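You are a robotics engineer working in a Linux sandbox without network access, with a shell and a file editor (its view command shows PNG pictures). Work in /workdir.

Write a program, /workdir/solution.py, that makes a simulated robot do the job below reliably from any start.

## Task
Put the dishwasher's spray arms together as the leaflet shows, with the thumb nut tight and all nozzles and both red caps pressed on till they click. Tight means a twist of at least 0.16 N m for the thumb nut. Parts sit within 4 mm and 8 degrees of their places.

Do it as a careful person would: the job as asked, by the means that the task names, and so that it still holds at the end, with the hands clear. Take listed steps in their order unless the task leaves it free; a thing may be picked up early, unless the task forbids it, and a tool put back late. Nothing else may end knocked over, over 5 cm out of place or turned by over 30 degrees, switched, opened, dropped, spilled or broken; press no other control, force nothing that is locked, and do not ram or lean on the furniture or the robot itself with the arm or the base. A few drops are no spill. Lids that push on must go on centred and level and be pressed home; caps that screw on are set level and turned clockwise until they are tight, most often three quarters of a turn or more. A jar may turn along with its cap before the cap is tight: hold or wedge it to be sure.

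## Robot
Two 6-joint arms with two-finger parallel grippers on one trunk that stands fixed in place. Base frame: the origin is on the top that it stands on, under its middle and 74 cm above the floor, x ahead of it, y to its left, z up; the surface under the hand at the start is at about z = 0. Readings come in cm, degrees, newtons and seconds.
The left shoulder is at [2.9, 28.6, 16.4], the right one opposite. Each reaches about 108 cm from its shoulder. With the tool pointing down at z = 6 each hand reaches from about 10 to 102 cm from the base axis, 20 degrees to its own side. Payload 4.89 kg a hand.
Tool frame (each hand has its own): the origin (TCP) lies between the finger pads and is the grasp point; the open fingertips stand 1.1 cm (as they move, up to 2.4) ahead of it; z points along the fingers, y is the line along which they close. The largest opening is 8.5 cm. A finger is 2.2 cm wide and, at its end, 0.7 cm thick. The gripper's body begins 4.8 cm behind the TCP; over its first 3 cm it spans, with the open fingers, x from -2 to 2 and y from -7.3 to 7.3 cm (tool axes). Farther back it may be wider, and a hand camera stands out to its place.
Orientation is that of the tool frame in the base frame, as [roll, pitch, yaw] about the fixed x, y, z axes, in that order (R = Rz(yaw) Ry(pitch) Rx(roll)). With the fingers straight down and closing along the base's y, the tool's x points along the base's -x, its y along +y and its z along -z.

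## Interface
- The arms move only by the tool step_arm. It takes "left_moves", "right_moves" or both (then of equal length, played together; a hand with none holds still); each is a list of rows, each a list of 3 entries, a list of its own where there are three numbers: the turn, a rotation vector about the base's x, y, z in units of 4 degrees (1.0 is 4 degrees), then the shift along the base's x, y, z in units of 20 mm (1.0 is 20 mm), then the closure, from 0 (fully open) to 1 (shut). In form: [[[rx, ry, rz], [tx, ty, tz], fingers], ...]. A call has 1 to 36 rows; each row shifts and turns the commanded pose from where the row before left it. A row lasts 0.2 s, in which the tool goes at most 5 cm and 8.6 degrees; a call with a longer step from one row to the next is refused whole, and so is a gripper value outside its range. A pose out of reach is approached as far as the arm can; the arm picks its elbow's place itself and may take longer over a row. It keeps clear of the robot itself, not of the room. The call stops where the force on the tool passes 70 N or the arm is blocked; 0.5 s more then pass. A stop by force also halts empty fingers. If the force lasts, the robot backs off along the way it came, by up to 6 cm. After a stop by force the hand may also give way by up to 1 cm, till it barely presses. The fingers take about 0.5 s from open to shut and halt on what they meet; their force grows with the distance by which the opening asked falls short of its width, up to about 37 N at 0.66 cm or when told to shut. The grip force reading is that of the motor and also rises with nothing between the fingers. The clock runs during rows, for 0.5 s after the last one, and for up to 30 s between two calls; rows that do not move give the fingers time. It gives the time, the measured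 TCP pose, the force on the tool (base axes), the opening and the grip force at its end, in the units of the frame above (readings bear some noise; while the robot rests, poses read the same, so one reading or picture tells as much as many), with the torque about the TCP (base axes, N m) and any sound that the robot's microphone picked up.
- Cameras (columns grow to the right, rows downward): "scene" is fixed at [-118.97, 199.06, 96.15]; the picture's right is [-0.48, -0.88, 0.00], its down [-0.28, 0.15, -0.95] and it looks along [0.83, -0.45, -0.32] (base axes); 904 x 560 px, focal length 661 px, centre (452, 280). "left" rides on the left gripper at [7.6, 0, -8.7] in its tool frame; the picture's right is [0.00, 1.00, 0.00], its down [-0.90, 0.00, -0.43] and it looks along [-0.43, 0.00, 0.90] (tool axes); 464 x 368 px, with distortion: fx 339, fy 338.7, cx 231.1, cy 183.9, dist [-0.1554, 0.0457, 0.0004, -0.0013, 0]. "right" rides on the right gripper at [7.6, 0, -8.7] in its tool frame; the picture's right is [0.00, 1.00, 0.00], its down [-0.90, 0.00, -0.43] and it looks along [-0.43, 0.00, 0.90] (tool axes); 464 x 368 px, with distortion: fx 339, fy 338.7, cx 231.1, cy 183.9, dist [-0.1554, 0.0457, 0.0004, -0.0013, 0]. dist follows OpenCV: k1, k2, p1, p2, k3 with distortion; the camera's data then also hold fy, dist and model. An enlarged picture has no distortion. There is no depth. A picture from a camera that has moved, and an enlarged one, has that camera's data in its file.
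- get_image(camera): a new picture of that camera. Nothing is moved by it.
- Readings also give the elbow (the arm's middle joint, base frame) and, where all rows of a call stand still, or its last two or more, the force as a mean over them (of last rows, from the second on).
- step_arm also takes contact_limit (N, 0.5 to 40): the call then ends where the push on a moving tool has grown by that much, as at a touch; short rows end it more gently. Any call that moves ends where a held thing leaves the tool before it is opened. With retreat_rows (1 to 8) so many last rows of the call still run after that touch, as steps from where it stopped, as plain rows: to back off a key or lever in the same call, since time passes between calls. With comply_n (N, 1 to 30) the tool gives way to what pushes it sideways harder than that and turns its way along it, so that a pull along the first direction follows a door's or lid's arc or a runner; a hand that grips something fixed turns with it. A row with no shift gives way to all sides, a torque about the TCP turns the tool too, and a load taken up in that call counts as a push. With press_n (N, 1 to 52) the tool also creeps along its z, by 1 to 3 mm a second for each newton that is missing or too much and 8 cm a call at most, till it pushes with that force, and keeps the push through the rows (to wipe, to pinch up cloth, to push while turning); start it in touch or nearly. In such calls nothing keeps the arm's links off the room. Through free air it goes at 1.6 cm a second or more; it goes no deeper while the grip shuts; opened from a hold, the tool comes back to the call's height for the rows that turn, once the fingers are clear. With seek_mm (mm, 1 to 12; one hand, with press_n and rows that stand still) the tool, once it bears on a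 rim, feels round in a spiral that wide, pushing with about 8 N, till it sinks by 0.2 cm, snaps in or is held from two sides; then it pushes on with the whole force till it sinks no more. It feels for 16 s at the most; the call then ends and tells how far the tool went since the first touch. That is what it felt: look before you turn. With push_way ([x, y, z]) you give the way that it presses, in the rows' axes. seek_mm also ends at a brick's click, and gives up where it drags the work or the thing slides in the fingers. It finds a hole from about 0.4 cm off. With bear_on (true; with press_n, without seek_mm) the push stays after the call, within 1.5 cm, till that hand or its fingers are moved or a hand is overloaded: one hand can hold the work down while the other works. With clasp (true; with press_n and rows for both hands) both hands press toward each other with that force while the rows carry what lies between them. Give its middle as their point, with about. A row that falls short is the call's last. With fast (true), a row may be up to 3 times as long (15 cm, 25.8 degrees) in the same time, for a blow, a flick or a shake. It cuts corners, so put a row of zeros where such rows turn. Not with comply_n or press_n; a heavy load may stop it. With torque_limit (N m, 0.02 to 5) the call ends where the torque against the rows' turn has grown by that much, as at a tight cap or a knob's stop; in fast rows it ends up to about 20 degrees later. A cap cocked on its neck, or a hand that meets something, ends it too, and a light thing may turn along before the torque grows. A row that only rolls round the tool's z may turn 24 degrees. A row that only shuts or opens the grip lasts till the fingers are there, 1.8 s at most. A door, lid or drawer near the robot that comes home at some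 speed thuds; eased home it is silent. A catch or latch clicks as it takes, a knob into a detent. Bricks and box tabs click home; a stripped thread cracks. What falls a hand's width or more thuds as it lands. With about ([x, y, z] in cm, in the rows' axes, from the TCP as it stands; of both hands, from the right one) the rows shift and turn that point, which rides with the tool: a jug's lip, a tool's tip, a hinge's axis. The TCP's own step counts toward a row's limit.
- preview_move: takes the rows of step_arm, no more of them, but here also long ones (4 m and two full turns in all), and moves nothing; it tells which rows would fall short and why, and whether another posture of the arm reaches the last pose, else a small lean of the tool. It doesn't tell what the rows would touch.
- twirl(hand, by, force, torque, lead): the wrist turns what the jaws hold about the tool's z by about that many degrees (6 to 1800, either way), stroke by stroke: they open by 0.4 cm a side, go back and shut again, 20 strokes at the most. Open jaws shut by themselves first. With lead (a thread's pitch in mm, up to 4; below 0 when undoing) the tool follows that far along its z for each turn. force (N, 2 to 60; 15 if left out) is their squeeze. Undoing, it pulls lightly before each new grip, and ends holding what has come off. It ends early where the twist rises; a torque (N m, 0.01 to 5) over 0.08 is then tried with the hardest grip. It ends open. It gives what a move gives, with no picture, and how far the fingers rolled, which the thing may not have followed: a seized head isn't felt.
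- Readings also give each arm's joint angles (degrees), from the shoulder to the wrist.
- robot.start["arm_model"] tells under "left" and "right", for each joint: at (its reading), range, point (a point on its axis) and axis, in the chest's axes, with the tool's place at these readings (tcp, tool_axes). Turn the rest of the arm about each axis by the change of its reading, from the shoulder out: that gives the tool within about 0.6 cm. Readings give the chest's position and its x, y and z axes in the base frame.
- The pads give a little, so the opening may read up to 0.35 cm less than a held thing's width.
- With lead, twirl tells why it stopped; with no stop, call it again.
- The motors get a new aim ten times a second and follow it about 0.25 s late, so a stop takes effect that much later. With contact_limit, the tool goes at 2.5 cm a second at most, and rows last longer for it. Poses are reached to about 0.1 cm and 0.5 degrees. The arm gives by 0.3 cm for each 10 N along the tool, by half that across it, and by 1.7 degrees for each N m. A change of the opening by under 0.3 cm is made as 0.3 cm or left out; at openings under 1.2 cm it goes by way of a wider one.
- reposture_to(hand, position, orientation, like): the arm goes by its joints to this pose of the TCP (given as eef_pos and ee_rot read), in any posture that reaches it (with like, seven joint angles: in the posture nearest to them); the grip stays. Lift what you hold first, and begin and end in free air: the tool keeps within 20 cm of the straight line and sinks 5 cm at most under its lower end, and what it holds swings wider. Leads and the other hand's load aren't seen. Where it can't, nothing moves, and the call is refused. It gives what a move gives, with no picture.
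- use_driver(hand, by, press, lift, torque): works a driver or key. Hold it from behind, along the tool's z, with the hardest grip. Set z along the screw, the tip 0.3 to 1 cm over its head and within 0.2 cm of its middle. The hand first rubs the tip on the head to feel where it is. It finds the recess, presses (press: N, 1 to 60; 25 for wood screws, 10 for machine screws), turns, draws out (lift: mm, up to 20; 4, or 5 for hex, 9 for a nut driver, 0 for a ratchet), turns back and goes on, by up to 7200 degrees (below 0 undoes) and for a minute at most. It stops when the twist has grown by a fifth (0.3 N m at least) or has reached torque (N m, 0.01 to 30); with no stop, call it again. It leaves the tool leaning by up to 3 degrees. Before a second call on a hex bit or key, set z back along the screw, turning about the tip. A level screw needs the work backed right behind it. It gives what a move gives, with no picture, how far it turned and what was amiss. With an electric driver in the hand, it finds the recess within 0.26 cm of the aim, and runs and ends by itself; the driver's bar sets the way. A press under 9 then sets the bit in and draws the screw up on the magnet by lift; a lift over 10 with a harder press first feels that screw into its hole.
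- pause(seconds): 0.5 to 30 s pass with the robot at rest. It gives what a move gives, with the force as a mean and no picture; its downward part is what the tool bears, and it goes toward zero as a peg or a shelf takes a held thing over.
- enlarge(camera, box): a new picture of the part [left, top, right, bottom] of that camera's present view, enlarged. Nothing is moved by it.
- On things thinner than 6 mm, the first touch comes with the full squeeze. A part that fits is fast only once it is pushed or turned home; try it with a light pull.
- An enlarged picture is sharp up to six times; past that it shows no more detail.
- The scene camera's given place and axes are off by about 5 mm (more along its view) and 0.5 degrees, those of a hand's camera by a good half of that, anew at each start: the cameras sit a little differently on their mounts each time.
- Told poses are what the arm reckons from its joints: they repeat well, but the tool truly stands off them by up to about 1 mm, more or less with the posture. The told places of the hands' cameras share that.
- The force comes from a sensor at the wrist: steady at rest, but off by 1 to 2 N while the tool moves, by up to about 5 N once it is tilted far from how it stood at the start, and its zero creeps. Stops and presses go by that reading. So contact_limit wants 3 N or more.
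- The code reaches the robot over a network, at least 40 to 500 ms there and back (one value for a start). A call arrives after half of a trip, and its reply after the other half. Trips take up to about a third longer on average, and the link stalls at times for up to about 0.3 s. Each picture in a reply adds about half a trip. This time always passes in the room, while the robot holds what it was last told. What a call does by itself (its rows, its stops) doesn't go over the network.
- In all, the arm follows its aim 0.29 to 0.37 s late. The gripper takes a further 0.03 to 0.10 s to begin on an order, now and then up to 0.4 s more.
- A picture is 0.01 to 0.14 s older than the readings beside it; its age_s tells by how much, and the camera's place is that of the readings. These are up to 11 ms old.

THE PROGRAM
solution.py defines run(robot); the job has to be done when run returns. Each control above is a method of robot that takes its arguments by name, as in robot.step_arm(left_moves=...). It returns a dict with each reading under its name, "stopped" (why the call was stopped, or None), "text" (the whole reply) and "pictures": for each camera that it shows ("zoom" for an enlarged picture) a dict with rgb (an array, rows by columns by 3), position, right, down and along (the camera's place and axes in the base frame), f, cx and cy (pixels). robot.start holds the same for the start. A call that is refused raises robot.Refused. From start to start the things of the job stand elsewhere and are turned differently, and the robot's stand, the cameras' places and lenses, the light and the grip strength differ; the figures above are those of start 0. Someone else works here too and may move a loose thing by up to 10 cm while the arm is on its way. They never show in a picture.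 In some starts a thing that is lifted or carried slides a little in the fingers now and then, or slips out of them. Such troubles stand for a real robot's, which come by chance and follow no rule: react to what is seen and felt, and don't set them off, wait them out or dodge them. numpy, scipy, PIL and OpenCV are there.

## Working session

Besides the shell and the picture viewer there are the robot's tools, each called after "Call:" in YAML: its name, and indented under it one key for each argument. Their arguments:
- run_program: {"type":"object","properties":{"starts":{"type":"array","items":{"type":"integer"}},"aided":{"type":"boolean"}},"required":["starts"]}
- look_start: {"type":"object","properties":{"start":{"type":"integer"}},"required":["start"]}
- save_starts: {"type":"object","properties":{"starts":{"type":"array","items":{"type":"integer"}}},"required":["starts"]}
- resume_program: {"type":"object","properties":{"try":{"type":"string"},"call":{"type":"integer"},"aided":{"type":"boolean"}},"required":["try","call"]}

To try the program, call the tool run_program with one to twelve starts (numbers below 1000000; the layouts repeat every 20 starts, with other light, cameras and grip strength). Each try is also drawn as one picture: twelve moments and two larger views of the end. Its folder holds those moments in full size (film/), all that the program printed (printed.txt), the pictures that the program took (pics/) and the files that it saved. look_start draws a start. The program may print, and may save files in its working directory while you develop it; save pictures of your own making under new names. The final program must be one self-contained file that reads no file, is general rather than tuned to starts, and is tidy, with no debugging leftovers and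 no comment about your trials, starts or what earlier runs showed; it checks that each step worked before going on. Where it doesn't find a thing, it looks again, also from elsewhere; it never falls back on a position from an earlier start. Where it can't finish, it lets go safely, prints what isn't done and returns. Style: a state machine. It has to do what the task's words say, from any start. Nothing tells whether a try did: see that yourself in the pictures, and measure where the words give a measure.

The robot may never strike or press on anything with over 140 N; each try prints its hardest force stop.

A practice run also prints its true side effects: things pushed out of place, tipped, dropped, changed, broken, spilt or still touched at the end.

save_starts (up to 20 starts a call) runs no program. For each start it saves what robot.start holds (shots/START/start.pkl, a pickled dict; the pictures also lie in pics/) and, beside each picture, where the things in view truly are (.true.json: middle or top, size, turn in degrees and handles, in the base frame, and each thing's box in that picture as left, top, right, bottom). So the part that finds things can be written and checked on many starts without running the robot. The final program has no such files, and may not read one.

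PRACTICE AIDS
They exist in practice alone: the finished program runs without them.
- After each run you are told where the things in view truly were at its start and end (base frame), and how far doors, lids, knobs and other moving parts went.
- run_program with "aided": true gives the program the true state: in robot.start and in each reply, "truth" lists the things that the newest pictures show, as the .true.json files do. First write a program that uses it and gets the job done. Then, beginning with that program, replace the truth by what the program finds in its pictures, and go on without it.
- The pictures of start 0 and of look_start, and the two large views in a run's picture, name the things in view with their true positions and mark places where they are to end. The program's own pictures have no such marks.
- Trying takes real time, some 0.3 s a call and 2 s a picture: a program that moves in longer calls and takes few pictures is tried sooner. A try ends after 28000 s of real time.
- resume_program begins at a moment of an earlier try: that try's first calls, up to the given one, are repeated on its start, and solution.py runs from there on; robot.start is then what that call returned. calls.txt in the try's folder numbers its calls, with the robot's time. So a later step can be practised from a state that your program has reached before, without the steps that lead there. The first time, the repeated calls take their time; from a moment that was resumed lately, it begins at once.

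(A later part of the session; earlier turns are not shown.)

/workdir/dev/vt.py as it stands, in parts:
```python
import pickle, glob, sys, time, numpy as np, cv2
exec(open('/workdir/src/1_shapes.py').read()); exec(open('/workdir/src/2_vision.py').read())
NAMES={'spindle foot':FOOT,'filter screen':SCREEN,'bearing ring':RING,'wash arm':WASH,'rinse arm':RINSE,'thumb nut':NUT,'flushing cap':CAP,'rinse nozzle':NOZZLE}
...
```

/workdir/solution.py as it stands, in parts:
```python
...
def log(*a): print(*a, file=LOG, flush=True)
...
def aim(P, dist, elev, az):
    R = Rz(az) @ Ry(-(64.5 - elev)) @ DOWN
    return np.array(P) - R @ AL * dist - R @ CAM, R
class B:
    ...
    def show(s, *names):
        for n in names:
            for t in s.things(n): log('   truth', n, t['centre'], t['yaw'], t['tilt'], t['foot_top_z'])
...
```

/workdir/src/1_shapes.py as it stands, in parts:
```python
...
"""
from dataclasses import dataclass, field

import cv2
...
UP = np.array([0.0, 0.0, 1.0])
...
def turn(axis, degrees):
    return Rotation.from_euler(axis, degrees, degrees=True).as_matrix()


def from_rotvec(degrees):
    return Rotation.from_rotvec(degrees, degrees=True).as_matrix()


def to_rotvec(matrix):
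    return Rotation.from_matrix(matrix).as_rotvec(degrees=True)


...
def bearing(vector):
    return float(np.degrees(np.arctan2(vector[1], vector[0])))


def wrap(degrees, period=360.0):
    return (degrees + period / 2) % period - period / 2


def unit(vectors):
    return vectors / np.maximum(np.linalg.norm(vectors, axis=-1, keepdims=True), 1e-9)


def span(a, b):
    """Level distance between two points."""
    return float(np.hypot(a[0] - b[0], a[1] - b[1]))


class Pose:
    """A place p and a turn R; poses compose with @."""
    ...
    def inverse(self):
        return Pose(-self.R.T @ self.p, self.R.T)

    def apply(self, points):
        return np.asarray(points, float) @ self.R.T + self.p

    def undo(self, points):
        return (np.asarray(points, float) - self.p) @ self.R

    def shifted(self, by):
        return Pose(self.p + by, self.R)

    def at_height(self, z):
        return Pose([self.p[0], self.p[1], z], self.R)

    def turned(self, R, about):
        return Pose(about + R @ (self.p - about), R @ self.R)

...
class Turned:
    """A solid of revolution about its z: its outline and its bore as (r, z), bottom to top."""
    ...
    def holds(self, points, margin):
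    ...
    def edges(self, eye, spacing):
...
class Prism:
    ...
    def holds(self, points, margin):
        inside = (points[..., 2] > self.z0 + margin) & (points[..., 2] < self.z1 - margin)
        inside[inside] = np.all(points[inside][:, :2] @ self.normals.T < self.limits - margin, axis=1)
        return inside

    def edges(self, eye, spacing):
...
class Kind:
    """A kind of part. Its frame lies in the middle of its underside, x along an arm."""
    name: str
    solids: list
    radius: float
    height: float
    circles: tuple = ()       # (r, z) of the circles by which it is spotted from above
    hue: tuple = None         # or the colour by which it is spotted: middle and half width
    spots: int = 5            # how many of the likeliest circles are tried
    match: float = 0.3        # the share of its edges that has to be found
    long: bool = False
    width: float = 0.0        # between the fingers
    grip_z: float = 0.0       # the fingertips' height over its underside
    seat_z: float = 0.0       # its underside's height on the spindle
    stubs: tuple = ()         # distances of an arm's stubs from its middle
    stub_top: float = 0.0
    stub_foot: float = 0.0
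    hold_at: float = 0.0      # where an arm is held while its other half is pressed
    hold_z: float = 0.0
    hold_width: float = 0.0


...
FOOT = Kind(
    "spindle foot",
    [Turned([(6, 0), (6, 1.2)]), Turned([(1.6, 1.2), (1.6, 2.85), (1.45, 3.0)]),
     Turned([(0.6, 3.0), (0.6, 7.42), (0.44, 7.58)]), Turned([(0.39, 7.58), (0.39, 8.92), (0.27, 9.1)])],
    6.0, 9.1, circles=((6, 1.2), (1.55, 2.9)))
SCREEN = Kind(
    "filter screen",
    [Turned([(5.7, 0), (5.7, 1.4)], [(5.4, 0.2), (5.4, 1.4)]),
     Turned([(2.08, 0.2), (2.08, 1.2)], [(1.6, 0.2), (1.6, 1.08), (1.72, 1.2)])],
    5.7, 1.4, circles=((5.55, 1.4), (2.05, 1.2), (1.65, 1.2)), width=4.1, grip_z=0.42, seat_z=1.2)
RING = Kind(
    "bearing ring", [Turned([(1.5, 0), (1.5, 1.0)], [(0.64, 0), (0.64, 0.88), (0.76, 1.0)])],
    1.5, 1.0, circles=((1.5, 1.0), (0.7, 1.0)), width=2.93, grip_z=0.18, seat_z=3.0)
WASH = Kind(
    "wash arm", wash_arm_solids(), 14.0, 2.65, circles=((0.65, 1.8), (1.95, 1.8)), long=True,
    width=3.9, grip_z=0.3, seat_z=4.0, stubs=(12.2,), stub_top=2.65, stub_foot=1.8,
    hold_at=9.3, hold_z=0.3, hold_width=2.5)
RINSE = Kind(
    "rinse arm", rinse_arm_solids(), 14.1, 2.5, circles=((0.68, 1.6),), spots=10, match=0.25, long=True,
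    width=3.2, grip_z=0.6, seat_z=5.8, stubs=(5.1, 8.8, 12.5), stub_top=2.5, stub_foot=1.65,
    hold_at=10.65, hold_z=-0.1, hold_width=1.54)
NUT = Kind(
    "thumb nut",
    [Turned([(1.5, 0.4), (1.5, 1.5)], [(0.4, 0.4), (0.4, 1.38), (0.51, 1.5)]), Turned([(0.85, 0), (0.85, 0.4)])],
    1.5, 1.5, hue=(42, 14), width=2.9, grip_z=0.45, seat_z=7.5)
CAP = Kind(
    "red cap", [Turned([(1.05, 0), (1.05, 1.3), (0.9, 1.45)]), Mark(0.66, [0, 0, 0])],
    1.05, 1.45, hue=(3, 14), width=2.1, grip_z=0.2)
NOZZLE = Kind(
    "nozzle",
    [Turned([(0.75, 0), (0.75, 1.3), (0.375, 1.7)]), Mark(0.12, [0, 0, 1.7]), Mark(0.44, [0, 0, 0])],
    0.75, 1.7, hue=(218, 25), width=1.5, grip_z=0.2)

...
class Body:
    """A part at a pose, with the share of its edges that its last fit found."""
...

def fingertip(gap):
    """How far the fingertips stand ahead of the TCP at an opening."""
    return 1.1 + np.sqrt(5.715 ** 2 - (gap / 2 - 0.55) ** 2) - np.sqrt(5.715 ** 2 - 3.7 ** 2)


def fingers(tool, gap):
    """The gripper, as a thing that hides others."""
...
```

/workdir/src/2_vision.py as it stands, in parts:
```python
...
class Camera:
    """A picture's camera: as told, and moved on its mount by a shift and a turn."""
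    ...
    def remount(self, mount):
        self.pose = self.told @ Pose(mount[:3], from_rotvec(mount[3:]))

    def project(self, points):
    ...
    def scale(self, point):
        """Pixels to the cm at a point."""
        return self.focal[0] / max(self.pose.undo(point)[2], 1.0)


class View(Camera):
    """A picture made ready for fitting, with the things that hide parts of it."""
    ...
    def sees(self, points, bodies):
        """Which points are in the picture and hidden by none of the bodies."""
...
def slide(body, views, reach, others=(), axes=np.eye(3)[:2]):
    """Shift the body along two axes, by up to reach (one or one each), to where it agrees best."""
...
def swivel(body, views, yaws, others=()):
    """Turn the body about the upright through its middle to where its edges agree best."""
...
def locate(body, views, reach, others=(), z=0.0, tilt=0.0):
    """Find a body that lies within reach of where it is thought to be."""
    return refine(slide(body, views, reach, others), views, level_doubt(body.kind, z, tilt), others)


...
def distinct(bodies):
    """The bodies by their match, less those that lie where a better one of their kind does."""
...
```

```bash
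cd /workdir && cat > src/3_motion.py <<'E'


# --------------------------------------------------------------------------------- motion

DOWN = np.diag([-1.0, 1.0, -1.0])
CAMERA_LEAN = 25.5      # at this lean of the tool its camera looks straight down
TRAVEL_Z = 14.0         # a tool at this height clears the assembly, also with a part in it
MOST_ROWS = 36


class Dropped(Exception):
    """The part has left the fingers."""


class Hindered(Exception):
    """A move did not get where it should."""


def tool_turn(yaw=0.0, lean=0.0, roll=0.0):
    """The tool's turn: fingers down, then leaning its camera's side down, then yawed."""
    return turn("ZYX", [yaw, lean, roll]) @ DOWN


class Hand:
    """An arm's readings, the pose that it was last told, and what it holds."""

    def __init__(self, name, start):
        self.name, self.side = name, 1 if name == "left" else -1
        self.read(start)
        self.aim = self.tool
        self.closure = 0.0
        self.held = None        # a Body in the tool's frame
        self.mount = np.zeros(6)
        self.camera = Camera(start["pictures"][name])
        self.eye = self.tool.inverse() @ self.camera.told
        self.base = np.add(start["arm_model"][name]["point"][0], start["chest position"])

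    def read(self, reply):
        self.tool = Pose(reply[f"{self.name}_eef_pos"], turn("xyz", reply[f"{self.name}_ee_rot"]))
        self.force = np.array(reply[f"{self.name}_wrist_force"], float)
        self.gap = reply[f"{self.name}_finger_gap"]
        self.joints = reply[f"{self.name}_joint angles"]

    @property
    def load(self):
        """The held part where it is now, as a list of none or one."""
        return [Body(self.held.kind, self.tool @ self.held.pose)] if self.held else []

    def angles(self, pose, near=None):
        """Yaw, lean and roll, with the yaw unwound to the middle of the wrist's range or near a yaw."""
        near = -35.0 * self.side if near is None else near
        yaw, lean, roll = Rotation.from_matrix(pose.R @ DOWN).as_euler("ZYX", degrees=True)
        return np.array([near + wrap(yaw - near), lean, roll])

    def rows(self, path, stride, swing=8.0):
        """The rows that lead from the aim through the poses of the path."""
        place, angles = self.aim.p, self.angles(self.aim, self.side * (self.joints[6] - self.joints[0]))
        rows = []
        for pose in path:
            shift, change = pose.p - place, self.angles(pose) - angles
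            count = int(np.ceil(max(np.linalg.norm(shift) / stride, np.linalg.norm(change) / swing) - 1e-3))
            for k in range(count):
                before, after = (tool_turn(*(angles + change * n / count)) for n in (k, k + 1))
                rows.append([(to_rotvec(after @ before.T) / 4).tolist(), (shift / count / 2).tolist(), self.closure])
            place, angles = pose.p, angles + change
        return rows

    def viewpoint(self, point, distance, yaw=0.0, lean=0.0):
        """The tool's pose at which its camera looks at the point."""
        R = tool_turn(yaw, lean)
        return Pose(point - R @ self.eye.apply(distance * UP), R)


class Rig:
    """The robot: moves that are checked, and pictures that are ready for fitting."""

    def __init__(self, robot):
        self.robot = robot
        self.hands = [Hand(name, robot.start) for name in ("left", "right")]
        self.clicked = False

    def other(self, hand):
        return self.hands[hand is self.hands[0]]

    def nearer(self, point):
        return min(self.hands, key=lambda hand: span(hand.base, point))

    def call(self, control, **arguments):
        reply = getattr(self.robot, control)(**arguments)
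        for hand in self.hands:
            hand.read(reply)
        self.clicked |= bool(re.search(r"heard:.*(snap|click)", reply["text"]))
        return reply

    @staticmethod
    def together(rows, count):
        """The hands' rows as step_arm takes them, filled up to count with rows that stand still."""
        return {f"{hand.name}_moves": own + [[[0, 0, 0], [0, 0, 0], hand.closure]] * (count - len(own))
                for hand, own in rows.items()}

    def play(self, paths, stride, rest=1, **limits):
        """Take each hand through its poses, and tell whether they got through."""
        rows = {hand: hand.rows(path, stride) for hand, path in paths.items()}
        count = max(max(map(len, rows.values())) + rest, 1)
        moves, stopped, short = self.together(rows, count), None, False
        for first in range(0, count, MOST_ROWS):
            reply = self.call("step_arm", **{key: own[first:first + MOST_ROWS] for key, own in moves.items()}, **limits)
            stopped, short = reply["stopped"], "out of reach" in reply["text"]
            if stopped or short:
                break
        for hand, path in paths.items():
            hand.aim = hand.tool if stopped or short else path[-1]
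        for hand in self.hands:
            if hand.held and (hand.gap < hand.held.kind.width - 0.4 or "left the tool" in (stopped or "")):
                raise Dropped
        return not (stopped or short)

    def go_together(self, paths, stride=4.0):
        """Move through free air. The readings at the end also show where the aims truly are."""
        if not self.play(paths, stride):
            raise Hindered("a move fell short")
        for hand in paths:
            miss, twist = hand.tool.p - hand.aim.p, to_rotvec(hand.tool.R @ hand.aim.R.T)
            share = 1.0 if np.linalg.norm(miss) > 0.3 or np.linalg.norm(twist) > 2 else 0.3
            hand.aim = Pose(hand.aim.p + share * miss, from_rotvec(share * twist) @ hand.aim.R)

    def go(self, hand, *path, stride=3.0):
        self.go_together({hand: path}, stride)

    @staticmethod
    def route(hand, goal):
        """The way to a pose at a height where nothing stands."""
        z = max(TRAVEL_Z, hand.aim.p[2], goal.p[2])
        return [hand.aim.at_height(z), goal.at_height(z), goal]

    def travel(self, hand, goal):
        self.go(hand, *self.route(hand, goal), stride=3.0 if hand.held else 4.0)

    def feel(self, hand, goal, force):
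        """Move slowly till the goal or a touch; returns how far above the goal the tool has stopped."""
        self.play({hand: [goal]}, 0.4, rest=0, contact_limit=force)
        return hand.tool.p[2] - goal.p[2]

    def reaches(self, hand, *path):
        rows = {hand: hand.rows(path, 15.0, 30.0)}
        reply = self.robot.preview_move(**self.together(rows, max(len(rows[hand]), 1)))
        return "fall short" not in reply["text"]

    def set_fingers(self, hand, gap):
        """Set the opening that the hand's next rows ask for."""
        hand.closure = float(np.clip(1 - gap / 8.5, 0, 1))

    def grip(self, hand, gap=0.0):
        self.set_fingers(hand, gap)
        self.play({hand: [hand.aim]}, 1.0)

    def release(self, hand, width):
        hand.held = None
        self.grip(hand, width + 1.1)

    def view(self, hand, data):
        return View(data, hand.mount, [fingers(hand.tool, hand.gap)])

    def picture(self, hand):
        return self.view(hand, self.robot.get_image(camera=hand.name)["pictures"][hand.name])

    def zoom(self, hand, point, radius):
        """An enlarged picture that shows about this radius round the point."""
        camera = hand.camera
        camera.told = hand.tool @ hand.eye
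        camera.remount(hand.mount)
        half = camera.size / 2 * np.clip(radius * camera.scale(point) / (camera.size[1] / 2), 1 / 6, 1)
        middle = np.clip(camera.project(point), half, camera.size - half)
        box = [int(round(edge)) for edge in np.r_[middle - half, middle + half]]
        return self.view(hand, self.robot.enlarge(camera=hand.name, box=box)["pictures"]["zoom"])
E
cat > src/4_job.py <<'E'


# ------------------------------------------------------------------------------------ job

TRAY_FLOOR = 0.4
LOOKOUTS = [(36, 37), (36, -37), (35, -2), (20, 18), (20, -18), (52, 38), (52, -44), (30, -58), (28, 54)]
PALM = 4.95             # the TCP may go this far below the spindle's tip
LUGS_WIDTH, LUGS_GRIP_Z = 5.1, 5.97
NUT_TORQUE, NUT_PITCH = 0.24, 1.25
MOST_PUSH = 50.0
ARM_GIVE = 0.03         # cm for each N along the tool
MOST_SETBACKS = 8


class State(Enum):
    SURVEY = auto()
    FIND_FOOT = auto()
    PLAN = auto()
    FIND_PART = auto()
    PICK = auto()
    THREAD_ON = auto()
    TIGHTEN = auto()
    TURN_ARMS = auto()
    HOLD_ARM = auto()
    PRESS_ON = auto()
    PUSH_HOME = auto()
    CHECK = auto()
    FINISH = auto()
    DONE = auto()


class FootLost(Exception):
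    """The foot is not where it was last seen."""


@dataclass(eq=False)
class Step:
    """A part's place in the frame of the foot, whose x runs along the wash arm."""
    kind: Kind
    seat: Pose
    entry: float          # the height at which it meets the spindle or its stub
    arm: Kind = None      # the arm that it is or sits on
    fast: bool = False    # it has clicked or is tight
    done: bool = False
    setbacks: int = 0

    @property
    def pressed(self):
        return self.kind in (CAP, NOZZLE)


def leaflet():
    """The steps in the leaflet's order."""
    seats = {kind: Pose(UP * kind.seat_z, turn("z", 90 * (kind is RINSE))) for kind in (SCREEN, RING, WASH, RINSE, NUT)}
    steps = [Step(kind, seat, FOOT.height, kind if kind.long else None) for kind, seat in seats.items()]
    for kind, arm in ((CAP, WASH), (NOZZLE, RINSE)):
        steps += [Step(kind, seats[arm] @ half @ Pose([r, 0, arm.stub_foot]), arm.seat_z + arm.stub_top, arm)
                  for half in HALVES for r in arm.stubs]
    return steps


def level(pose):
    """The same place and yaw, upright."""
    return Pose(pose.p, turn("z", pose.yaw))


def grasp_pose(point, width, yaw, lean=0.0):
    """The tool's pose with the pads round the upright through the point, and down to it."""
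    R = tool_turn(yaw, lean)
    slant = np.radians(abs(lean))
    pad = point + UP * (1.1 * np.sin(slant) + 0.5 * np.cos(slant))
    return Pose(pad - R[:, 2] * (fingertip(width) - 0.5), R)


def toward_camera(pose):
    """The level directions of a tool's x, on whose side the camera sits, and of its y."""
    across = unit(pose.R[:, 1] * [1, 1, 0])
    return np.cross(UP, across), across


class Job:
    """The state machine: each state is the method of its name, and returns the next state."""

    def __init__(self, robot):
        self.rig = Rig(robot)
        self.steps = leaflet()
        self.loose = []         # the parts that are known to lie about
        self.foot = None        # the pose of the foot, with what is on it
        self.step = self.steps[0]
        self.part = None        # where the step's part was last seen
        self.hand = self.rig.hands[0]
        self.holder = None      # the hand that holds an arm's other half

    def run(self):
        state = State.SURVEY
        while state is not State.DONE:
            try:
                state = getattr(self, state.name.lower())()
            except Dropped:
                state = self.setback("it slipped out of the fingers", self.after_drop())
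            except FootLost:
                state = self.setback("the foot has moved", State.FIND_FOOT)
            except (Hindered, self.rig.robot.Refused) as trouble:
                state = self.setback(trouble, State.PLAN)

    def setback(self, what, state):
        print(f"{self.step.kind.name}: {what}")
        self.step.setbacks += 1
        return state if self.step.setbacks <= MOST_SETBACKS else State.FINISH

    # ---- what is known

    @property
    def seat(self):
        return self.foot @ self.step.seat

    def assembly(self, arms=(None, WASH, RINSE)):
        """The foot with the parts on it, or only those that go with some arms, as one body."""
        parts = [(FOOT, Pose())] * (None in arms)
        parts += [(step.kind, step.seat) for step in self.steps if step.done and step.arm in arms]
        return Body(joined(parts), self.foot)

    def surroundings(self, but=None):
        return [body for body in self.loose if body is not but] + [self.assembly()]

    # ---- looking

    def see_foot(self, hand, point, radius, others=(), swing=4):
        """Fit the assembly round a point of it. Its arms have some play, so only one of them is fitted."""
        arm = self.step.arm if self.step.pressed else WASH
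        body = self.assembly((None, arm))
        others = [*others, self.assembly({WASH, RINSE} - {arm}), *hand.load]
        if self.holder and self.holder is not hand:
            others.append(fingers(self.holder.tool, self.holder.gap))
        view = self.rig.zoom(hand, point, radius)
        body = slide(body, [view], 1.0, others)
        if body.kind.long and swing:
            body = slide(swivel(body, [view], np.arange(-swing, swing + 0.1, 0.8), others), [view], 0.3, others)
        body = refine(body, [view], (1, 1, 0, 0, 0, 3 * body.kind.long), others, pivot=point)
        if body.match < body.kind.match:
            raise FootLost
        self.foot = body.pose
        return view

    def see_held(self, hand):
        """Fit the part in the fingers, which may have slid."""
        kind, part = hand.held.kind, hand.load[0]
        view = self.rig.zoom(hand, part.middle, 6.0 if kind.radius > 2 else 2.2)
        part = slide(part, [view], (0.4, 0.2), axes=np.array(toward_camera(hand.tool)))
        part = refine(part, [view], (0.3, 0.15, 0.1, 0.5, 3, 3 * kind.long), axes=hand.tool.R)
        if part.match > kind.match:
            hand.held = Body(kind, hand.tool.inverse() @ part.pose)

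    def overlook(self, hand, place):
        """A picture from straight above a place."""
        self.park(self.rig.other(hand))
        self.rig.play({hand: self.rig.route(hand, hand.viewpoint([*place[:2], 0], 44, lean=CAMERA_LEAN))}, 4.0)
        return self.rig.picture(hand)

    def confirm(self, hand, body):
        """The body as two close pictures from different sides show it, or None."""
        views = []
        for yaw in (30, -30):
            self.rig.play({hand: self.rig.route(hand, hand.viewpoint(body.middle, 42, yaw, 8))}, 4.0)
            views.append(self.rig.zoom(hand, body.middle, min(body.kind.radius, 8) + 3))
            body = locate(body, views[-1:], 1.5)
            if body.match < body.kind.match:
                return None
        body = locate(body, views, 0.5, z=0.0 if body.kind.fixed_z else 0.5)
        return body if body.match > body.kind.match else None

    # ---- moving

    def park(self, hand):
        """Take a hand out of the other's way."""
        if hand is self.holder:
            self.holder = None
            self.rig.release(hand, hand.gap)
        if hand.aim.p[1] * hand.side < 36 or hand.aim.p[2] < 20:
            lean = hand.angles(hand.aim)[1] if hand.held else 0
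            self.rig.travel(hand, Pose([35, 42 * hand.side, 24], tool_turn(0, lean)))

    def placing(self, hand, place, yaw):
        """The tool's pose that puts the held part at a place; a round part is turned to suit the yaw."""
        tool = place @ hand.held.pose.inverse()
        off = wrap(yaw - hand.angles(tool)[0])
        return tool.turned(turn("z", 180 * (abs(off) > 90) if hand.held.kind.long else off), place.p)

    def choose(self, hand, poses, gap, bodies):
        """The number of a pose that the hand reaches and has room at; after setbacks, of a later one."""
        skip, found = self.step.setbacks // 2, []
        for number, pose in enumerate(poses):
            if has_room(pose, gap, bodies) and self.rig.reaches(hand, *self.rig.route(hand, pose)):
                found.append(number)
                if len(found) > skip:
                    return number
        return found[skip % len(found)] if found else None

    def line_up(self, yaws):
        """Bring the held part just above its spindle or stub; returns the tool's pose with it seated."""
        rig, hand, step = self.rig, self.hand, self.step
        kind, rise = step.kind, UP * (step.entry - step.seat.p[2])

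        def seated(yaw):
            if kind is WASH:
                self.foot = Pose(self.foot.p)
            return self.placing(hand, self.seat, yaw)

        number = self.choose(hand, [seated(yaw).shifted(rise) for yaw in yaws], kind.width, [])
        if number is None:
            raise Hindered("its place is out of reach")
        tool = seated(yaws[number])
        ahead, across = toward_camera(tool)
        aside = -kind.peek[0] * ahead + kind.peek[1] * across * np.sign(across[1] * hand.side + 0.5)
        rig.travel(hand, tool.shifted(rise + 2.5 * UP + aside))
        if step.pressed:
            self.see_foot(hand, self.seat.p, 4.5, swing=0)
        else:
            self.see_foot(hand, self.foot.apply(4 * UP), 10 if kind in (RINSE, NUT) else 7.5)
        self.see_held(hand)
        tool = seated(yaws[number])
        rig.go(hand, tool.shifted(rise + 2.5 * UP), tool.shifted(rise + 1.0 * UP), stride=1.5)
        return tool

    def lean_on(self, floor):
        """Push down till it clicks, while the holder bears down on the other half as much."""
        rig, hand, holder = self.rig, self.hand, self.holder
        lever = span(self.seat.p, self.foot.p) / self.step.arm.hold_at
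        rig.clicked, zero, held_at = False, hand.force[2], holder.aim
        rig.feel(hand, floor, 4)
        push = hand.force[2] - zero
        try:
            while not rig.clicked and push < MOST_PUSH and hand.tool.p[2] > floor.p[2]:
                if not rig.play({hand: [Pose([*floor.p[:2], hand.aim.p[2] - 0.18], floor.R)],
                                 holder: [held_at.shifted(-UP * ARM_GIVE * lever * max(push + 3, 0))]}, 1.0, rest=0):
                    break
                push = hand.force[2] - zero
        finally:
            self.step.fast |= rig.clicked
            rig.play({hand: [floor.at_height(hand.tool.p[2] + 0.1)], holder: [held_at]}, 1.0)

    def after_drop(self):
        self.hand.held = None
        self.part = Body(self.step.kind, level(self.hand.tool).at_height(TRAY_FLOOR))
        return State.CHECK if span(self.hand.tool.p, self.seat.p) < 3 else State.FIND_PART

    # ---- states

    def survey(self):
        """Find the parts on both trays, and from more views of them how the cameras sit."""
        rig = self.rig
        rig.play({hand: [hand.aim.at_height(max(hand.aim.p[2], 36)),
                         hand.viewpoint([36, 37 * hand.side, 0], 47, lean=CAMERA_LEAN),
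                         hand.viewpoint([36, 37 * hand.side, 0], 44, lean=CAMERA_LEAN)] for hand in rig.hands}, 4.0)
        views = {hand: [rig.picture(hand)] for hand in rig.hands}
        seen = []
        for kind in (CAP, NOZZLE, NUT, RING, WASH, SCREEN, RINSE):
            found = [body for hand in rig.hands for body in sight(views[hand][0], kind, TRAY_FLOOR)
                     if rig.nearer(body.middle) is hand and span(body.middle, (36, 37 * hand.side)) < 24
                     and not any(overlap(body, other) for other in seen)]
            seen += distinct(found)[:sum(step.kind is kind for step in self.steps)]
        own = {hand: [body for body in seen if rig.nearer(body.middle) is hand] for hand in rig.hands}
        middles = {hand: np.mean([body.middle for body in own[hand]], axis=0) for hand in rig.hands if len(own[hand]) > 2}
        for distance, yaw in ((30, 70), (25, 0), (30, -70)) if middles else ():
            rig.play({hand: [hand.viewpoint(middle, distance, yaw)] for hand, middle in middles.items()}, 4.0)
            for hand in middles:
                views[hand].append(rig.picture(hand))
        for hand in middles:
            hand.mount, own[hand] = calibrate(views[hand], own[hand])
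        self.loose = [body for hand in rig.hands for body in own[hand] if body.match > body.kind.match]
        return State.FIND_FOOT

    def find_foot(self):
        """Look for the foot, with what is on it by now."""
        kind = self.assembly().kind
        near = (35, -2) if self.foot is None else self.foot.p[:2] + (3, 0)
        for place in [near] + sorted(LOOKOUTS, key=lambda place: span(place, near)):
            hand = self.hand if self.hand.held else self.rig.nearer(place)
            view = self.overlook(hand, place)
            found = [body for body in sight(view, kind, 0.0) if not any(overlap(body, other) for other in self.loose)]
            for body in found[:2]:
                body = self.confirm(hand, body)
                if body:
                    self.foot = body.pose
                    return State.PLAN
        return self.setback("the foot is nowhere to be seen", State.FINISH)

    def plan(self):
        """Choose the part, the hand and the place that come next, and what has to be done first."""
        pending = [step for step in self.steps if not step.done]
        if not pending:
            return State.FINISH
        if self.foot is None:
            return State.FIND_FOOT
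        kind = pending[0].kind
        if not self.hand.held:
            parts = [body for body in self.loose if body.kind is kind]
            if not parts:
                self.step = self.step if self.step in pending else pending[0]
                return State.FIND_PART
            self.part = max(parts, key=lambda body: (self.rig.nearer(body.middle) is self.hand, body.middle[0]))
            self.hand = self.rig.nearer(self.part.middle)
        self.step = min((step for step in pending if step.kind is kind),
                        key=lambda step: (round(self.turn_needed(step)), span(step.seat.p, (0, 0))))
        if self.step.pressed and self.turn_needed(self.step):
            return State.TURN_ARMS
        if self.step.pressed and self.holder is not self.rig.other(self.hand):
            return State.HOLD_ARM
        if not self.hand.held:
            return State.PICK
        return State.PRESS_ON if self.step.pressed else State.THREAD_ON

    def turn_needed(self, step):
        """How far the arms have to turn clockwise till a step's stub is on the working hand's side."""
        angle = (bearing(self.foot.R @ step.seat.p) - 90 * self.hand.side) % 360
        return angle if step.pressed and 12 < angle < 348 else 0.0

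    def find_part(self):
        """Look for a part that is not where it was, first near there."""
        kind = self.step.kind
        near = self.part.middle if self.part else LOOKOUTS[0]
        for hand in self.rig.hands:
            if hand is self.holder:
                self.park(hand)
        for place in [near] + sorted(LOOKOUTS, key=lambda place: span(place, near)):
            hand = self.rig.nearer(place)
            view = self.overlook(hand, place)
            view.hiding.append(self.assembly())
            found = [body for body in sight(view, kind, TRAY_FLOOR)
                     if view.sees(body.middle[None], [])[0] and not any(overlap(body, other) for other in self.loose)]
            for body in found[:2]:
                body = self.confirm(hand, body)
                if body:
                    self.loose.append(body)
                    return State.PLAN
        return self.setback("it is nowhere to be seen", State.FINISH)

    def pick(self):
        """Look at the part from close by, and take it."""
        rig, hand, part = self.rig, self.hand, self.part
        kind, opening = part.kind, part.kind.width + 1.5
        if self.holder is not rig.other(hand):
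            self.park(rig.other(hand))
        if kind.long:
            ways = [(wrap(part.pose.yaw, 180) + flip - part.pose.yaw, lean) for flip in (0, 180) for lean in (0, 12)]
        else:
            ways = [(yaw, lean) for yaw in (0, 30, -30, 60, -60, 90, -90) for lean in (0, 12, 22)]

        def grasp(way):
            yaw = way[0] + (part.pose.yaw if kind.long else 0)
            return grasp_pose(part.pose.apply(kind.grip_z * UP), kind.width, yaw, way[1])

        number = self.choose(hand, [grasp(way) for way in ways], opening, self.surroundings(but=part))
        if number is None:
            self.park(rig.other(hand))
            number = self.choose(hand, [grasp(way) for way in ways], opening, self.surroundings(but=part))
        if number is None:
            raise Hindered("it lies out of reach")
        way = ways[number]
        self.loose.remove(part)
        rig.set_fingers(hand, opening)
        rig.travel(hand, grasp(way).shifted(4.0 * UP))
        for _ in range(3):
            before = part
            part = locate(part, [rig.zoom(hand, part.middle, min(kind.radius, 5) + 2.5)], 1.2, z=0.05)
            if part.match < kind.match:
                return self.setback("it is not where it was", State.FIND_PART)
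            if span(part.middle, before.middle) < 0.5:
                break
            rig.go(hand, grasp(way).shifted(4.0 * UP))
        self.part = part
        self.loose.append(part)
        rig.go(hand, grasp(way).shifted(3.2 * UP))
        if rig.feel(hand, grasp(way), 8) > 0.3:
            return self.setback("the fingers met something", State.PLAN)
        rig.grip(hand)
        if abs(hand.gap - kind.width) > 0.25:
            rig.release(hand, max(hand.gap, kind.width))
            return self.setback("the fingers did not close on it", State.PLAN)
        self.loose.remove(part)
        held = hand.tool.inverse() @ part.pose
        hand.held = Body(kind, held.shifted([0, -held.p[1], 0]))
        rig.go(hand, hand.aim.at_height(TRAVEL_Z), stride=2.0)
        return State.PLAN

    def thread_on(self):
        """Put the held part down over the spindle."""
        rig, hand, kind = self.rig, self.hand, self.step.kind
        self.park(rig.other(hand))
        tool = self.line_up([-80 * hand.side, 80 * hand.side] if kind is RINSE else [0, -45 * hand.side])
        goal = tool.at_height(max(tool.p[2] - 0.1, FOOT.height - PALM + 0.25))
        rig.feel(hand, goal, 6 if kind is NUT else 12)
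        if hand.tool.p[2] - tool.p[2] > kind.leeway:
            return self.setback("it did not go down the spindle", State.PLAN)
        rig.go(hand, tool.at_height(hand.tool.p[2] + 0.05))
        rig.release(hand, kind.width)
        return State.CHECK

    def tighten(self):
        """Screw the nut down, or back a little if it has gone tight too early."""
        rig, hand, step = self.rig, self.hand, self.step
        grasp = grasp_pose(np.r_[self.foot.p[:2], self.part.pose.p[2] + NUT.grip_z], NUT.width, 0)
        rig.set_fingers(hand, NUT.width + 1.5)
        rig.go(hand, grasp.at_height(hand.aim.p[2]), grasp.shifted(2 * UP))
        if rig.feel(hand, grasp, 8) > 0.3:
            return self.setback("the fingers met something", State.CHECK)
        way = -1 if step.fast else 1
        reply = rig.call("twirl", hand=hand.name, by=-400 if step.fast else 1800, force=20, torque=NUT_TORQUE,
                         lead=way * NUT_PITCH)
        hand.aim = hand.tool
        rig.release(hand, NUT.width + 0.4)
        step.fast = way > 0 and "rose to the torque" in reply["text"]
        step.setbacks += 1
        return State.CHECK if step.setbacks <= MOST_SETBACKS else State.FINISH

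    def turn_arms(self):
        """Take the wash arm by its lugs and turn both arms clockwise, the way that keeps the nut tight."""
        rig, hand = self.rig, self.rig.other(self.hand)
        self.park(self.hand)
        if hand is self.holder:
            self.holder = None
            rig.release(hand, hand.gap)

        def grasp(flip, by=0.0):
            return grasp_pose(self.foot.apply(LUGS_GRIP_Z * UP), LUGS_WIDTH, self.foot.yaw + flip - by)

        def arc(flip, by):
            return [grasp(flip, by * share) for share in (0.5, 1)]

        for most, flip in itertools.product((190, 95), (90, -90)):
            by = min(self.turn_needed(self.step), most)
            unwinds = hand.angles(grasp(flip))[0] > hand.angles(grasp(flip, by + 8))[0] + by
            if unwinds and rig.reaches(hand, *rig.route(hand, grasp(flip)), *arc(flip, by + 8)):
                break
        else:
            raise Hindered("the arms cannot be turned")
        rig.set_fingers(hand, LUGS_WIDTH + 1.5)
        rig.travel(hand, grasp(flip).shifted(4.5 * UP))
        self.see_foot(hand, self.foot.apply(6 * UP), 10)
        rig.go(hand, grasp(flip).shifted(3.5 * UP))
        if rig.feel(hand, grasp(flip), 8) > 0.3:
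            return self.setback("the fingers met something", State.PLAN)
        rig.grip(hand)
        if abs(hand.gap - LUGS_WIDTH) < 0.3:
            before = hand.tool.yaw
            rig.play({hand: arc(flip, by)}, 1.0, torque_limit=1.0)
            self.foot = self.foot.turned(turn("z", hand.tool.yaw - before), self.foot.p)
        else:
            self.step.setbacks += 1
        rig.release(hand, hand.gap + 0.3)
        rig.go(hand, hand.aim.shifted(4.5 * UP))
        self.see_foot(hand, self.foot.apply(6 * UP), 10)
        return State.PLAN

    def hold_arm(self):
        """Grip the half of the arm that lies across from the stub."""
        rig, hand, arm = self.rig, self.rig.other(self.hand), self.step.arm
        self.park(self.hand)

        def grasp(flip):
            outward = -unit(self.foot.R @ self.step.seat.p * [1, 1, 0])
            point = self.foot.p + arm.hold_at * outward + (arm.seat_z + arm.hold_z) * UP
            return grasp_pose(point, arm.hold_width, bearing(outward) + flip)

        number = self.choose(hand, [grasp(180)], arm.hold_width + 1.6, self.loose)
        if number is None:
            raise Hindered("the arm cannot be held")
        rig.set_fingers(hand, arm.hold_width + 1.6)
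        rig.travel(hand, grasp(180).shifted(4.5 * UP))
        self.see_foot(hand, grasp(180).p - 2 * UP, 9)
        rig.go(hand, grasp(180).shifted(3.8 * UP))
        if rig.feel(hand, grasp(180), 6) > 0.3:
            return self.setback("the fingers met something", State.PLAN)
        rig.grip(hand)
        if abs(hand.gap - arm.hold_width) > 0.3:
            rig.release(hand, max(hand.gap, arm.hold_width))
            return self.setback("the fingers did not close on the arm", State.PLAN)
        self.holder = hand
        return State.PLAN

    def press_yaws(self):
        """Yaws at a stub that keep the camera, or the body of a leaning hand, away from the holder."""
        outward = bearing(self.foot.R @ self.step.seat.p) + 180
        leaning = self.hand.held and self.hand.angles(self.hand.aim)[1] > 8
        return [outward + self.hand.side * off for off in ((135, 90, 180, 45) if leaning else (0, 45, 90))]

    def press_on(self):
        """Press the held part onto its stub."""
        rig, hand, step = self.rig, self.hand, self.step
        tool = self.line_up(self.press_yaws())
        self.lean_on(tool.shifted(-0.5 * UP))
        if not step.fast and hand.tool.p[2] - tool.p[2] > step.entry - step.seat.p[2] - 0.1:
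            return self.setback("it did not go onto its stub", State.PLAN)
        rig.release(hand, step.kind.width)
        return State.CHECK

    def push_home(self):
        """Push a part that stands on its stub home with shut fingers."""
        rig, hand, step = self.rig, self.hand, self.step
        floor = grasp_pose(self.seat.apply((step.kind.height - 0.4) * UP), 0.0, hand.angles(hand.aim)[0])
        rig.grip(hand)
        rig.go(hand, floor.at_height(hand.aim.p[2]), floor.shifted(2.2 * UP))
        self.lean_on(floor)
        rig.go(hand, hand.aim.shifted(UP))
        rig.grip(hand, step.kind.width + 1.5)
        return self.setback("it needed another push", State.CHECK)

    def check(self):
        """Look how the part sits."""
        rig, hand, step = self.rig, self.hand, self.step
        kind, seat = step.kind, self.seat
        look = grasp_pose(np.r_[seat.p[:2], step.entry + 2.2], kind.width, hand.angles(hand.aim)[0])
        rig.go(hand, hand.aim.at_height(max(look.p[2], hand.aim.p[2])), look.shifted(2.5 * toward_camera(look)[0]))
        part = Body(kind, seat)
        view = self.see_foot(hand, part.middle, 4.5 if step.pressed else 9, [part], swing=0 if step.pressed else 4)
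        others = [self.assembly()]
        part = Body(kind, self.seat.shifted(0.8 * UP))
        part = slide(part, [view], (1.2, 0.05), others, np.array([UP, toward_camera(look)[1]]))
        part = refine(part, [view], (0.02, 0.02, 1, 0, 0, 3 * kind.long), others)
        proud = part.pose.p[2] - step.seat.p[2]
        if part.match < kind.match:
            self.part = part
            return self.setback("it is not in its place", State.FIND_PART)
        self.part = part
        step.done = proud < 0.3 and (step.fast or not (step.pressed or kind is NUT))
        if step.done:
            print(f"{kind.name}: done")
            return State.PLAN
        if kind is NUT:
            return State.TIGHTEN
        if step.pressed:
            return State.PUSH_HOME
        self.loose.append(part)
        return self.setback("it has not gone right down", State.PLAN)

    def finish(self):
        """Put down what is still held, take the hands clear and tell how it stands."""
        rig = self.rig
        for hand in sorted(rig.hands, key=lambda hand: hand is self.holder):
            try:
                if hand.held:
                    tool = self.placing(hand, level(self.part.pose), 0)
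                    rig.travel(hand, tool.shifted(3 * UP))
                    rig.feel(hand, tool, 5)
                    rig.release(hand, hand.gap)
                self.park(hand)
            except (Dropped, Hindered, rig.robot.Refused):
                hand.held = None
        missing = [step.kind.name for step in self.steps if not step.done]
        print("Not done: " + ", ".join(missing) if missing else "The spray arms are together.")
        return State.DONE


def run(robot):
    Job(robot).run()
E
python - <<'E'
s=open('/workdir/src/1_shapes.py').read()
s=s.replace('from dataclasses import dataclass, field\n','import copy\nimport itertools\nimport re\nfrom dataclasses import dataclass\nfrom enum import Enum, auto\n')
s=s.replace('''    stubs: tuple = () ''','''    leeway: float = 0.0       # how far above that it may be let go
    peek: tuple = (0, 0)      # how far it is held aside, along the tool's x and y, to show its place
    fixed_z: bool = False     # it stands on the table itself
    stubs: tuple = () ''')
s=s.replace('circles=((6, 1.2), (1.55, 2.9)))','circles=((6, 1.2), (1.55, 2.9)), fixed_z=True)')
s=s.replace('width=4.1, grip_z=0.42, seat_z=1.2)','match=0.38,\n    width=4.1, grip_z=0.42, seat_z=1.2, leeway=0.9, peek=(5, 5.5))')
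s=s.replace('width=2.93, grip_z=0.18, seat_z=3.0)','match=0.6,\n    width=2.93, grip_z=0.18, seat_z=3.0, leeway=1.0, peek=(3, 0))')
s=s.replace('width=3.9, grip_z=0.3, seat_z=4.0, stubs','match=0.42, width=3.9, grip_z=0.3, seat_z=4.0, leeway=1.0, peek=(3, 5), stubs')
s=s.replace('width=3.2, grip_z=0.6, seat_z=5.8, stubs','width=3.2, grip_z=0.6, seat_z=5.8, leeway=0.55, peek=(3, 5), stubs')
s=s.replace('width=2.9, grip_z=0.45, seat_z=7.5)','match=0.5, width=2.9, grip_z=0.45, seat_z=7.5, leeway=1.1, peek=(3, 0))')
s=s.replace('hue=(3, 14), width=2.1, grip_z=0.2)','hue=(3, 14), match=0.5, width=2.1, grip_z=0.2, peek=(2, 0))')
s=s.replace('hue=(218, 25), width=1.5, grip_z=0.2)','hue=(218, 25), match=0.35, width=1.5, grip_z=0.2, peek=(1.5, 0))')
s=s.replace('''[Turned([(5.7, 0), (5.7, 1.4)], [(5.4, 0.2), (5.4, 1.4)]),
     Turned([(2.08, 0.2), (2.08, 1.2)], [(1.6, 0.2), (1.6, 1.08), (1.72, 1.2)])]''','''[Turned([(5.7, 0), (5.7, 1.4)], [(5.4, 0.2), (5.4, 1.4)]),
     Turned([(2.06, 0.2), (2.06, 1.3)], [(1.63, 0.2), (1.63, 1.18), (1.75, 1.3)])]''')
s=s.replace('''def fingertip(gap):''','''def joined(parts):
    """One kind made of several, each at a pose; it is spotted as the foot or the screen on it is."""
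    solids, circles = [], ()
    for kind, pose in parts:
        for solid in kind.solids:
            solids.append(copy.copy(solid))
            solids[-1].pose = pose @ solid.pose
        if kind in (FOOT, SCREEN):
            circles = tuple((r, z + pose.p[2]) for r, z in kind.circles)
    long = any(kind.long for kind, _ in parts)
    return Kind("assembly", solids, FOOT.radius, FOOT.height, circles, match=0.25, long=long, fixed_z=True)


def core(body):
    """Points along an arm, or the middle of a round part, and how far it reaches round them."""
    if not body.kind.long:
        return body.middle[None], body.kind.radius
    return body.pose.apply(np.outer(np.linspace(-13, 13, 27), [1, 0, 0])), 1.0


def overlap(body, other):
    """Whether two bodies would stand well within each other."""
    (points, radius), (other_points, other_radius) = core(body), core(other)
    gaps = np.linalg.norm(points[:, None, :2] - other_points[None, :, :2], axis=2)
    return gaps.min() < 0.7 * (radius + other_radius)


def fingertip(gap):''')
s+='''

def has_room(tool, gap, bodies):
    """Whether the gripper can come down to a pose without meeting one of the bodies."""
    points = [(body.pose @ solid.pose).apply(at)
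              for body in bodies if span(body.middle, tool.p) < 24
              for solid in body.kind.solids for at, _ in solid.edges(50 * UP, 0.4)]
    if not points:
        return True
    points = np.vstack([np.vstack(points) - rise * UP for rise in (0, 1.5, 3, 5)])
    return not any(solid.holds((tool @ solid.pose).undo(points), -0.15).any()
                   for solid in fingers(tool, gap).kind.solids)
'''
open('/workdir/src/1_shapes.py','w').write(s)
E
cat > dev/hook.py <<'E'


# ================= DEV HOOK (not part of the final file)
import pickle, time, traceback
_LOG = open('log.txt', 'w'); _REC = []; _G = dict(n=0, truth=[], t=0.0, depth=0)
np.set_printoptions(precision=2, suppress=True, linewidth=200)
_N = {'red cap': 'flushing cap', 'nozzle': 'rinse nozzle', 'assembly': 'spindle foot'}
def _log(*a): print(*a, file=_LOG, flush=True)
class _Robot:
    def __init__(s, r): s.r = r; s.start = r.start; s.Refused = r.Refused
    def __getattr__(s, name):
        def f(**kw):
            _G['n'] += 1
            try: o = getattr(s.r, name)(**kw)
            except s.r.Refused as e:
                _log('  #%d REFUSED' % _G['n'], name, e); raise
            if name == 'preview_move':
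                if 'fall short' in o['text']: _log('  #%d preview' % _G['n'], o['text'][:150].replace('\n', ' '))
            elif name in ('get_image', 'enlarge'):
                t = o.get('truth')
                _G['truth'] = (t['things'] if isinstance(t, dict) else t) or []
                _G['pic'] = _G['n']
            else:
                _G['t'] = o['time_s']
                extra = [x[:110] for x in o['text'].split('\n') if not x.startswith(('time_s', 'left_', 'right_', 'chest', 'left joints', 'right joints', 'stops so far', 'truth'))]
                hs = [h for h in ('left', 'right') if h + '_moves' in kw or kw.get('hand') == h]
                _log('  #%d %.1f' % (_G['n'], o['time_s']), '' if name == 'step_arm' else name, *['%s %s %s F%s g%.2f' % (h[0], np.array(o[h + '_eef_pos']), np.round(Rotation.from_matrix(turn('xyz', o[h + '_ee_rot']) @ DOWN).as_euler('ZYX', degrees=True), 1), np.array(o[h + '_wrist_force']), o[h + '_finger_gap']) for h in hs],
                     {k: v for k, v in kw.items() if not k.endswith('_moves')} or '', extra or '')
            return o
        return f
_view = Rig.view
def _v(self, hand, data):
    v = _view(self, hand, data); v.n = _G['n']
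    d = {k: x for k, x in data.items() if k != 'rgb'}
    d['png'] = cv2.imencode('.png', data['rgb'][..., ::-1])[1].tobytes()
    pickle.dump(dict(data=d, mount=hand.mount, tool=(hand.tool.p, hand.tool.R), gap=hand.gap, hand=hand.name, truth=_G['truth'], state=_G.get('state')), open('v%04d.pkl' % v.n, 'wb'))
    return v
Rig.view = _v
def _ser(b): return (b.kind.name, getattr(b.kind, 'parts', None), b.pose.p, b.pose.R, b.match)
_joined = joined
def joined(parts):
    k = _joined(parts); k.parts = [(a.name, p.p, p.R) for a, p in parts]; return k
_refine = refine
def refine(body, views, doubt, others=(), **kw):
    b = _refine(body, views, doubt, others, **kw)
    if _G['depth'] == 0:
        ts = [t for t in _G['truth'] if t['name'] == _N.get(b.kind.name, b.kind.name)]
        s = ''
        if ts:
            t = min(ts, key=lambda t: np.linalg.norm(np.array(t['centre']) - b.middle))
            s = 'err %s tilt %s' % (b.middle - t['centre'], t['tilt'])
        _log('    fit', [v.n for v in views], b.kind.name, b.pose.p, 'yaw %.1f tilt %.1f' % (b.pose.yaw, b.pose.tilt), 'moved', b.pose.p - body.pose.p, 'm %.2f' % b.match, s)
        _REC.append(dict(views=[v.n for v in views], state=_G.get('state'), before=_ser(body), after=_ser(b), doubt=doubt, others=[_ser(o) for o in others]))
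        pickle.dump(_REC, open('fits.pkl', 'wb'))
    return b
def _quiet(f, show):
    def g(*a, **k):
        _G['depth'] += 1
        try: r = f(*a, **k)
        finally: _G['depth'] -= 1
        show(a, r); return r
    return g
sight = _quiet(sight, lambda a, r: r and _log('    sight', a[0].n, a[1].name, [(b.pose.p[:2].round(1).tolist(), round(b.match, 2)) for b in r[:7]]))
calibrate = _quiet(calibrate, lambda a, r: _log('    mount', r[0], [(b.kind.name[:4], b.pose.p[:2].round(2).tolist(), round(b.match, 2)) for b in r[1]]))
for _s in State:
    if hasattr(Job, _s.name.lower()):
        def _w(f, name):
            def g(self):
                _G['state'] = name
                if name != 'PLAN': _log('==', name, self.step.kind.name, self.hand.name, 'call', _G['n'], 't', _G['t'], 'cpu %.0f' % time.process_time())
                if _STOP(self, name): return State.DONE
                return f(self)
            return g
        setattr(Job, _s.name.lower(), _w(getattr(Job, _s.name.lower()), _s.name))
_print = print
def print(*a, **k):
    if k: return _print(*a, **k)
    _log('!!', *a)
    if not str(a[0]).endswith(': done'): _print(*a)
def _STOP(job, name): return False
def run(robot):
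    try: Job(_Robot(robot)).run()
    except Exception:
        _log(traceback.format_exc()); raise
E
cat > dev/build.sh <<'E'
#!/bin/bash
# build.sh [final | extra.py]
cd /workdir
cat src/*.py > solution.py
if [ "$1" != final ]; then cat dev/hook.py >> solution.py; [ -n "$1" ] && cat "$1" >> solution.py; fi
python -m py_compile solution.py && wc -l solution.py
E
chmod +x dev/build.sh
cat > /tmp/stop.py <<'E'
def _STOP(job, name): return name == 'TIGHTEN'
E
dev/build.sh /tmp/stop.py; python -m pyflakes solution.py 2>&1 | head
```

```text
1469 solution.py
python3.13: No module named pyflakes
```

```bash
cd /workdir && python - <<'E'
s=open('/workdir/src/4_job.py').read()
s=s.replace('''        part = slide(part, [view], (1.2, 0.05), others, np.array([UP, toward_camera(look)[1]]))
''','''        part = slide(part, [view], (1.2, 0.05), others, np.array([UP, toward_camera(look)[1]]))
        if kind.long:
            part = swivel(part, [view], np.arange(-15, 16), others)
''')
s=s.replace('''        self.part = part
        step.done =''','''        self.part = part
        if kind is WASH:
            self.foot = Pose(self.foot.p, level(part.pose).R)
        step.done =''')
open('/workdir/src/4_job.py','w').write(s)
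E
dev/build.sh /tmp/stop.py
```

```text
1473 solution.py
```

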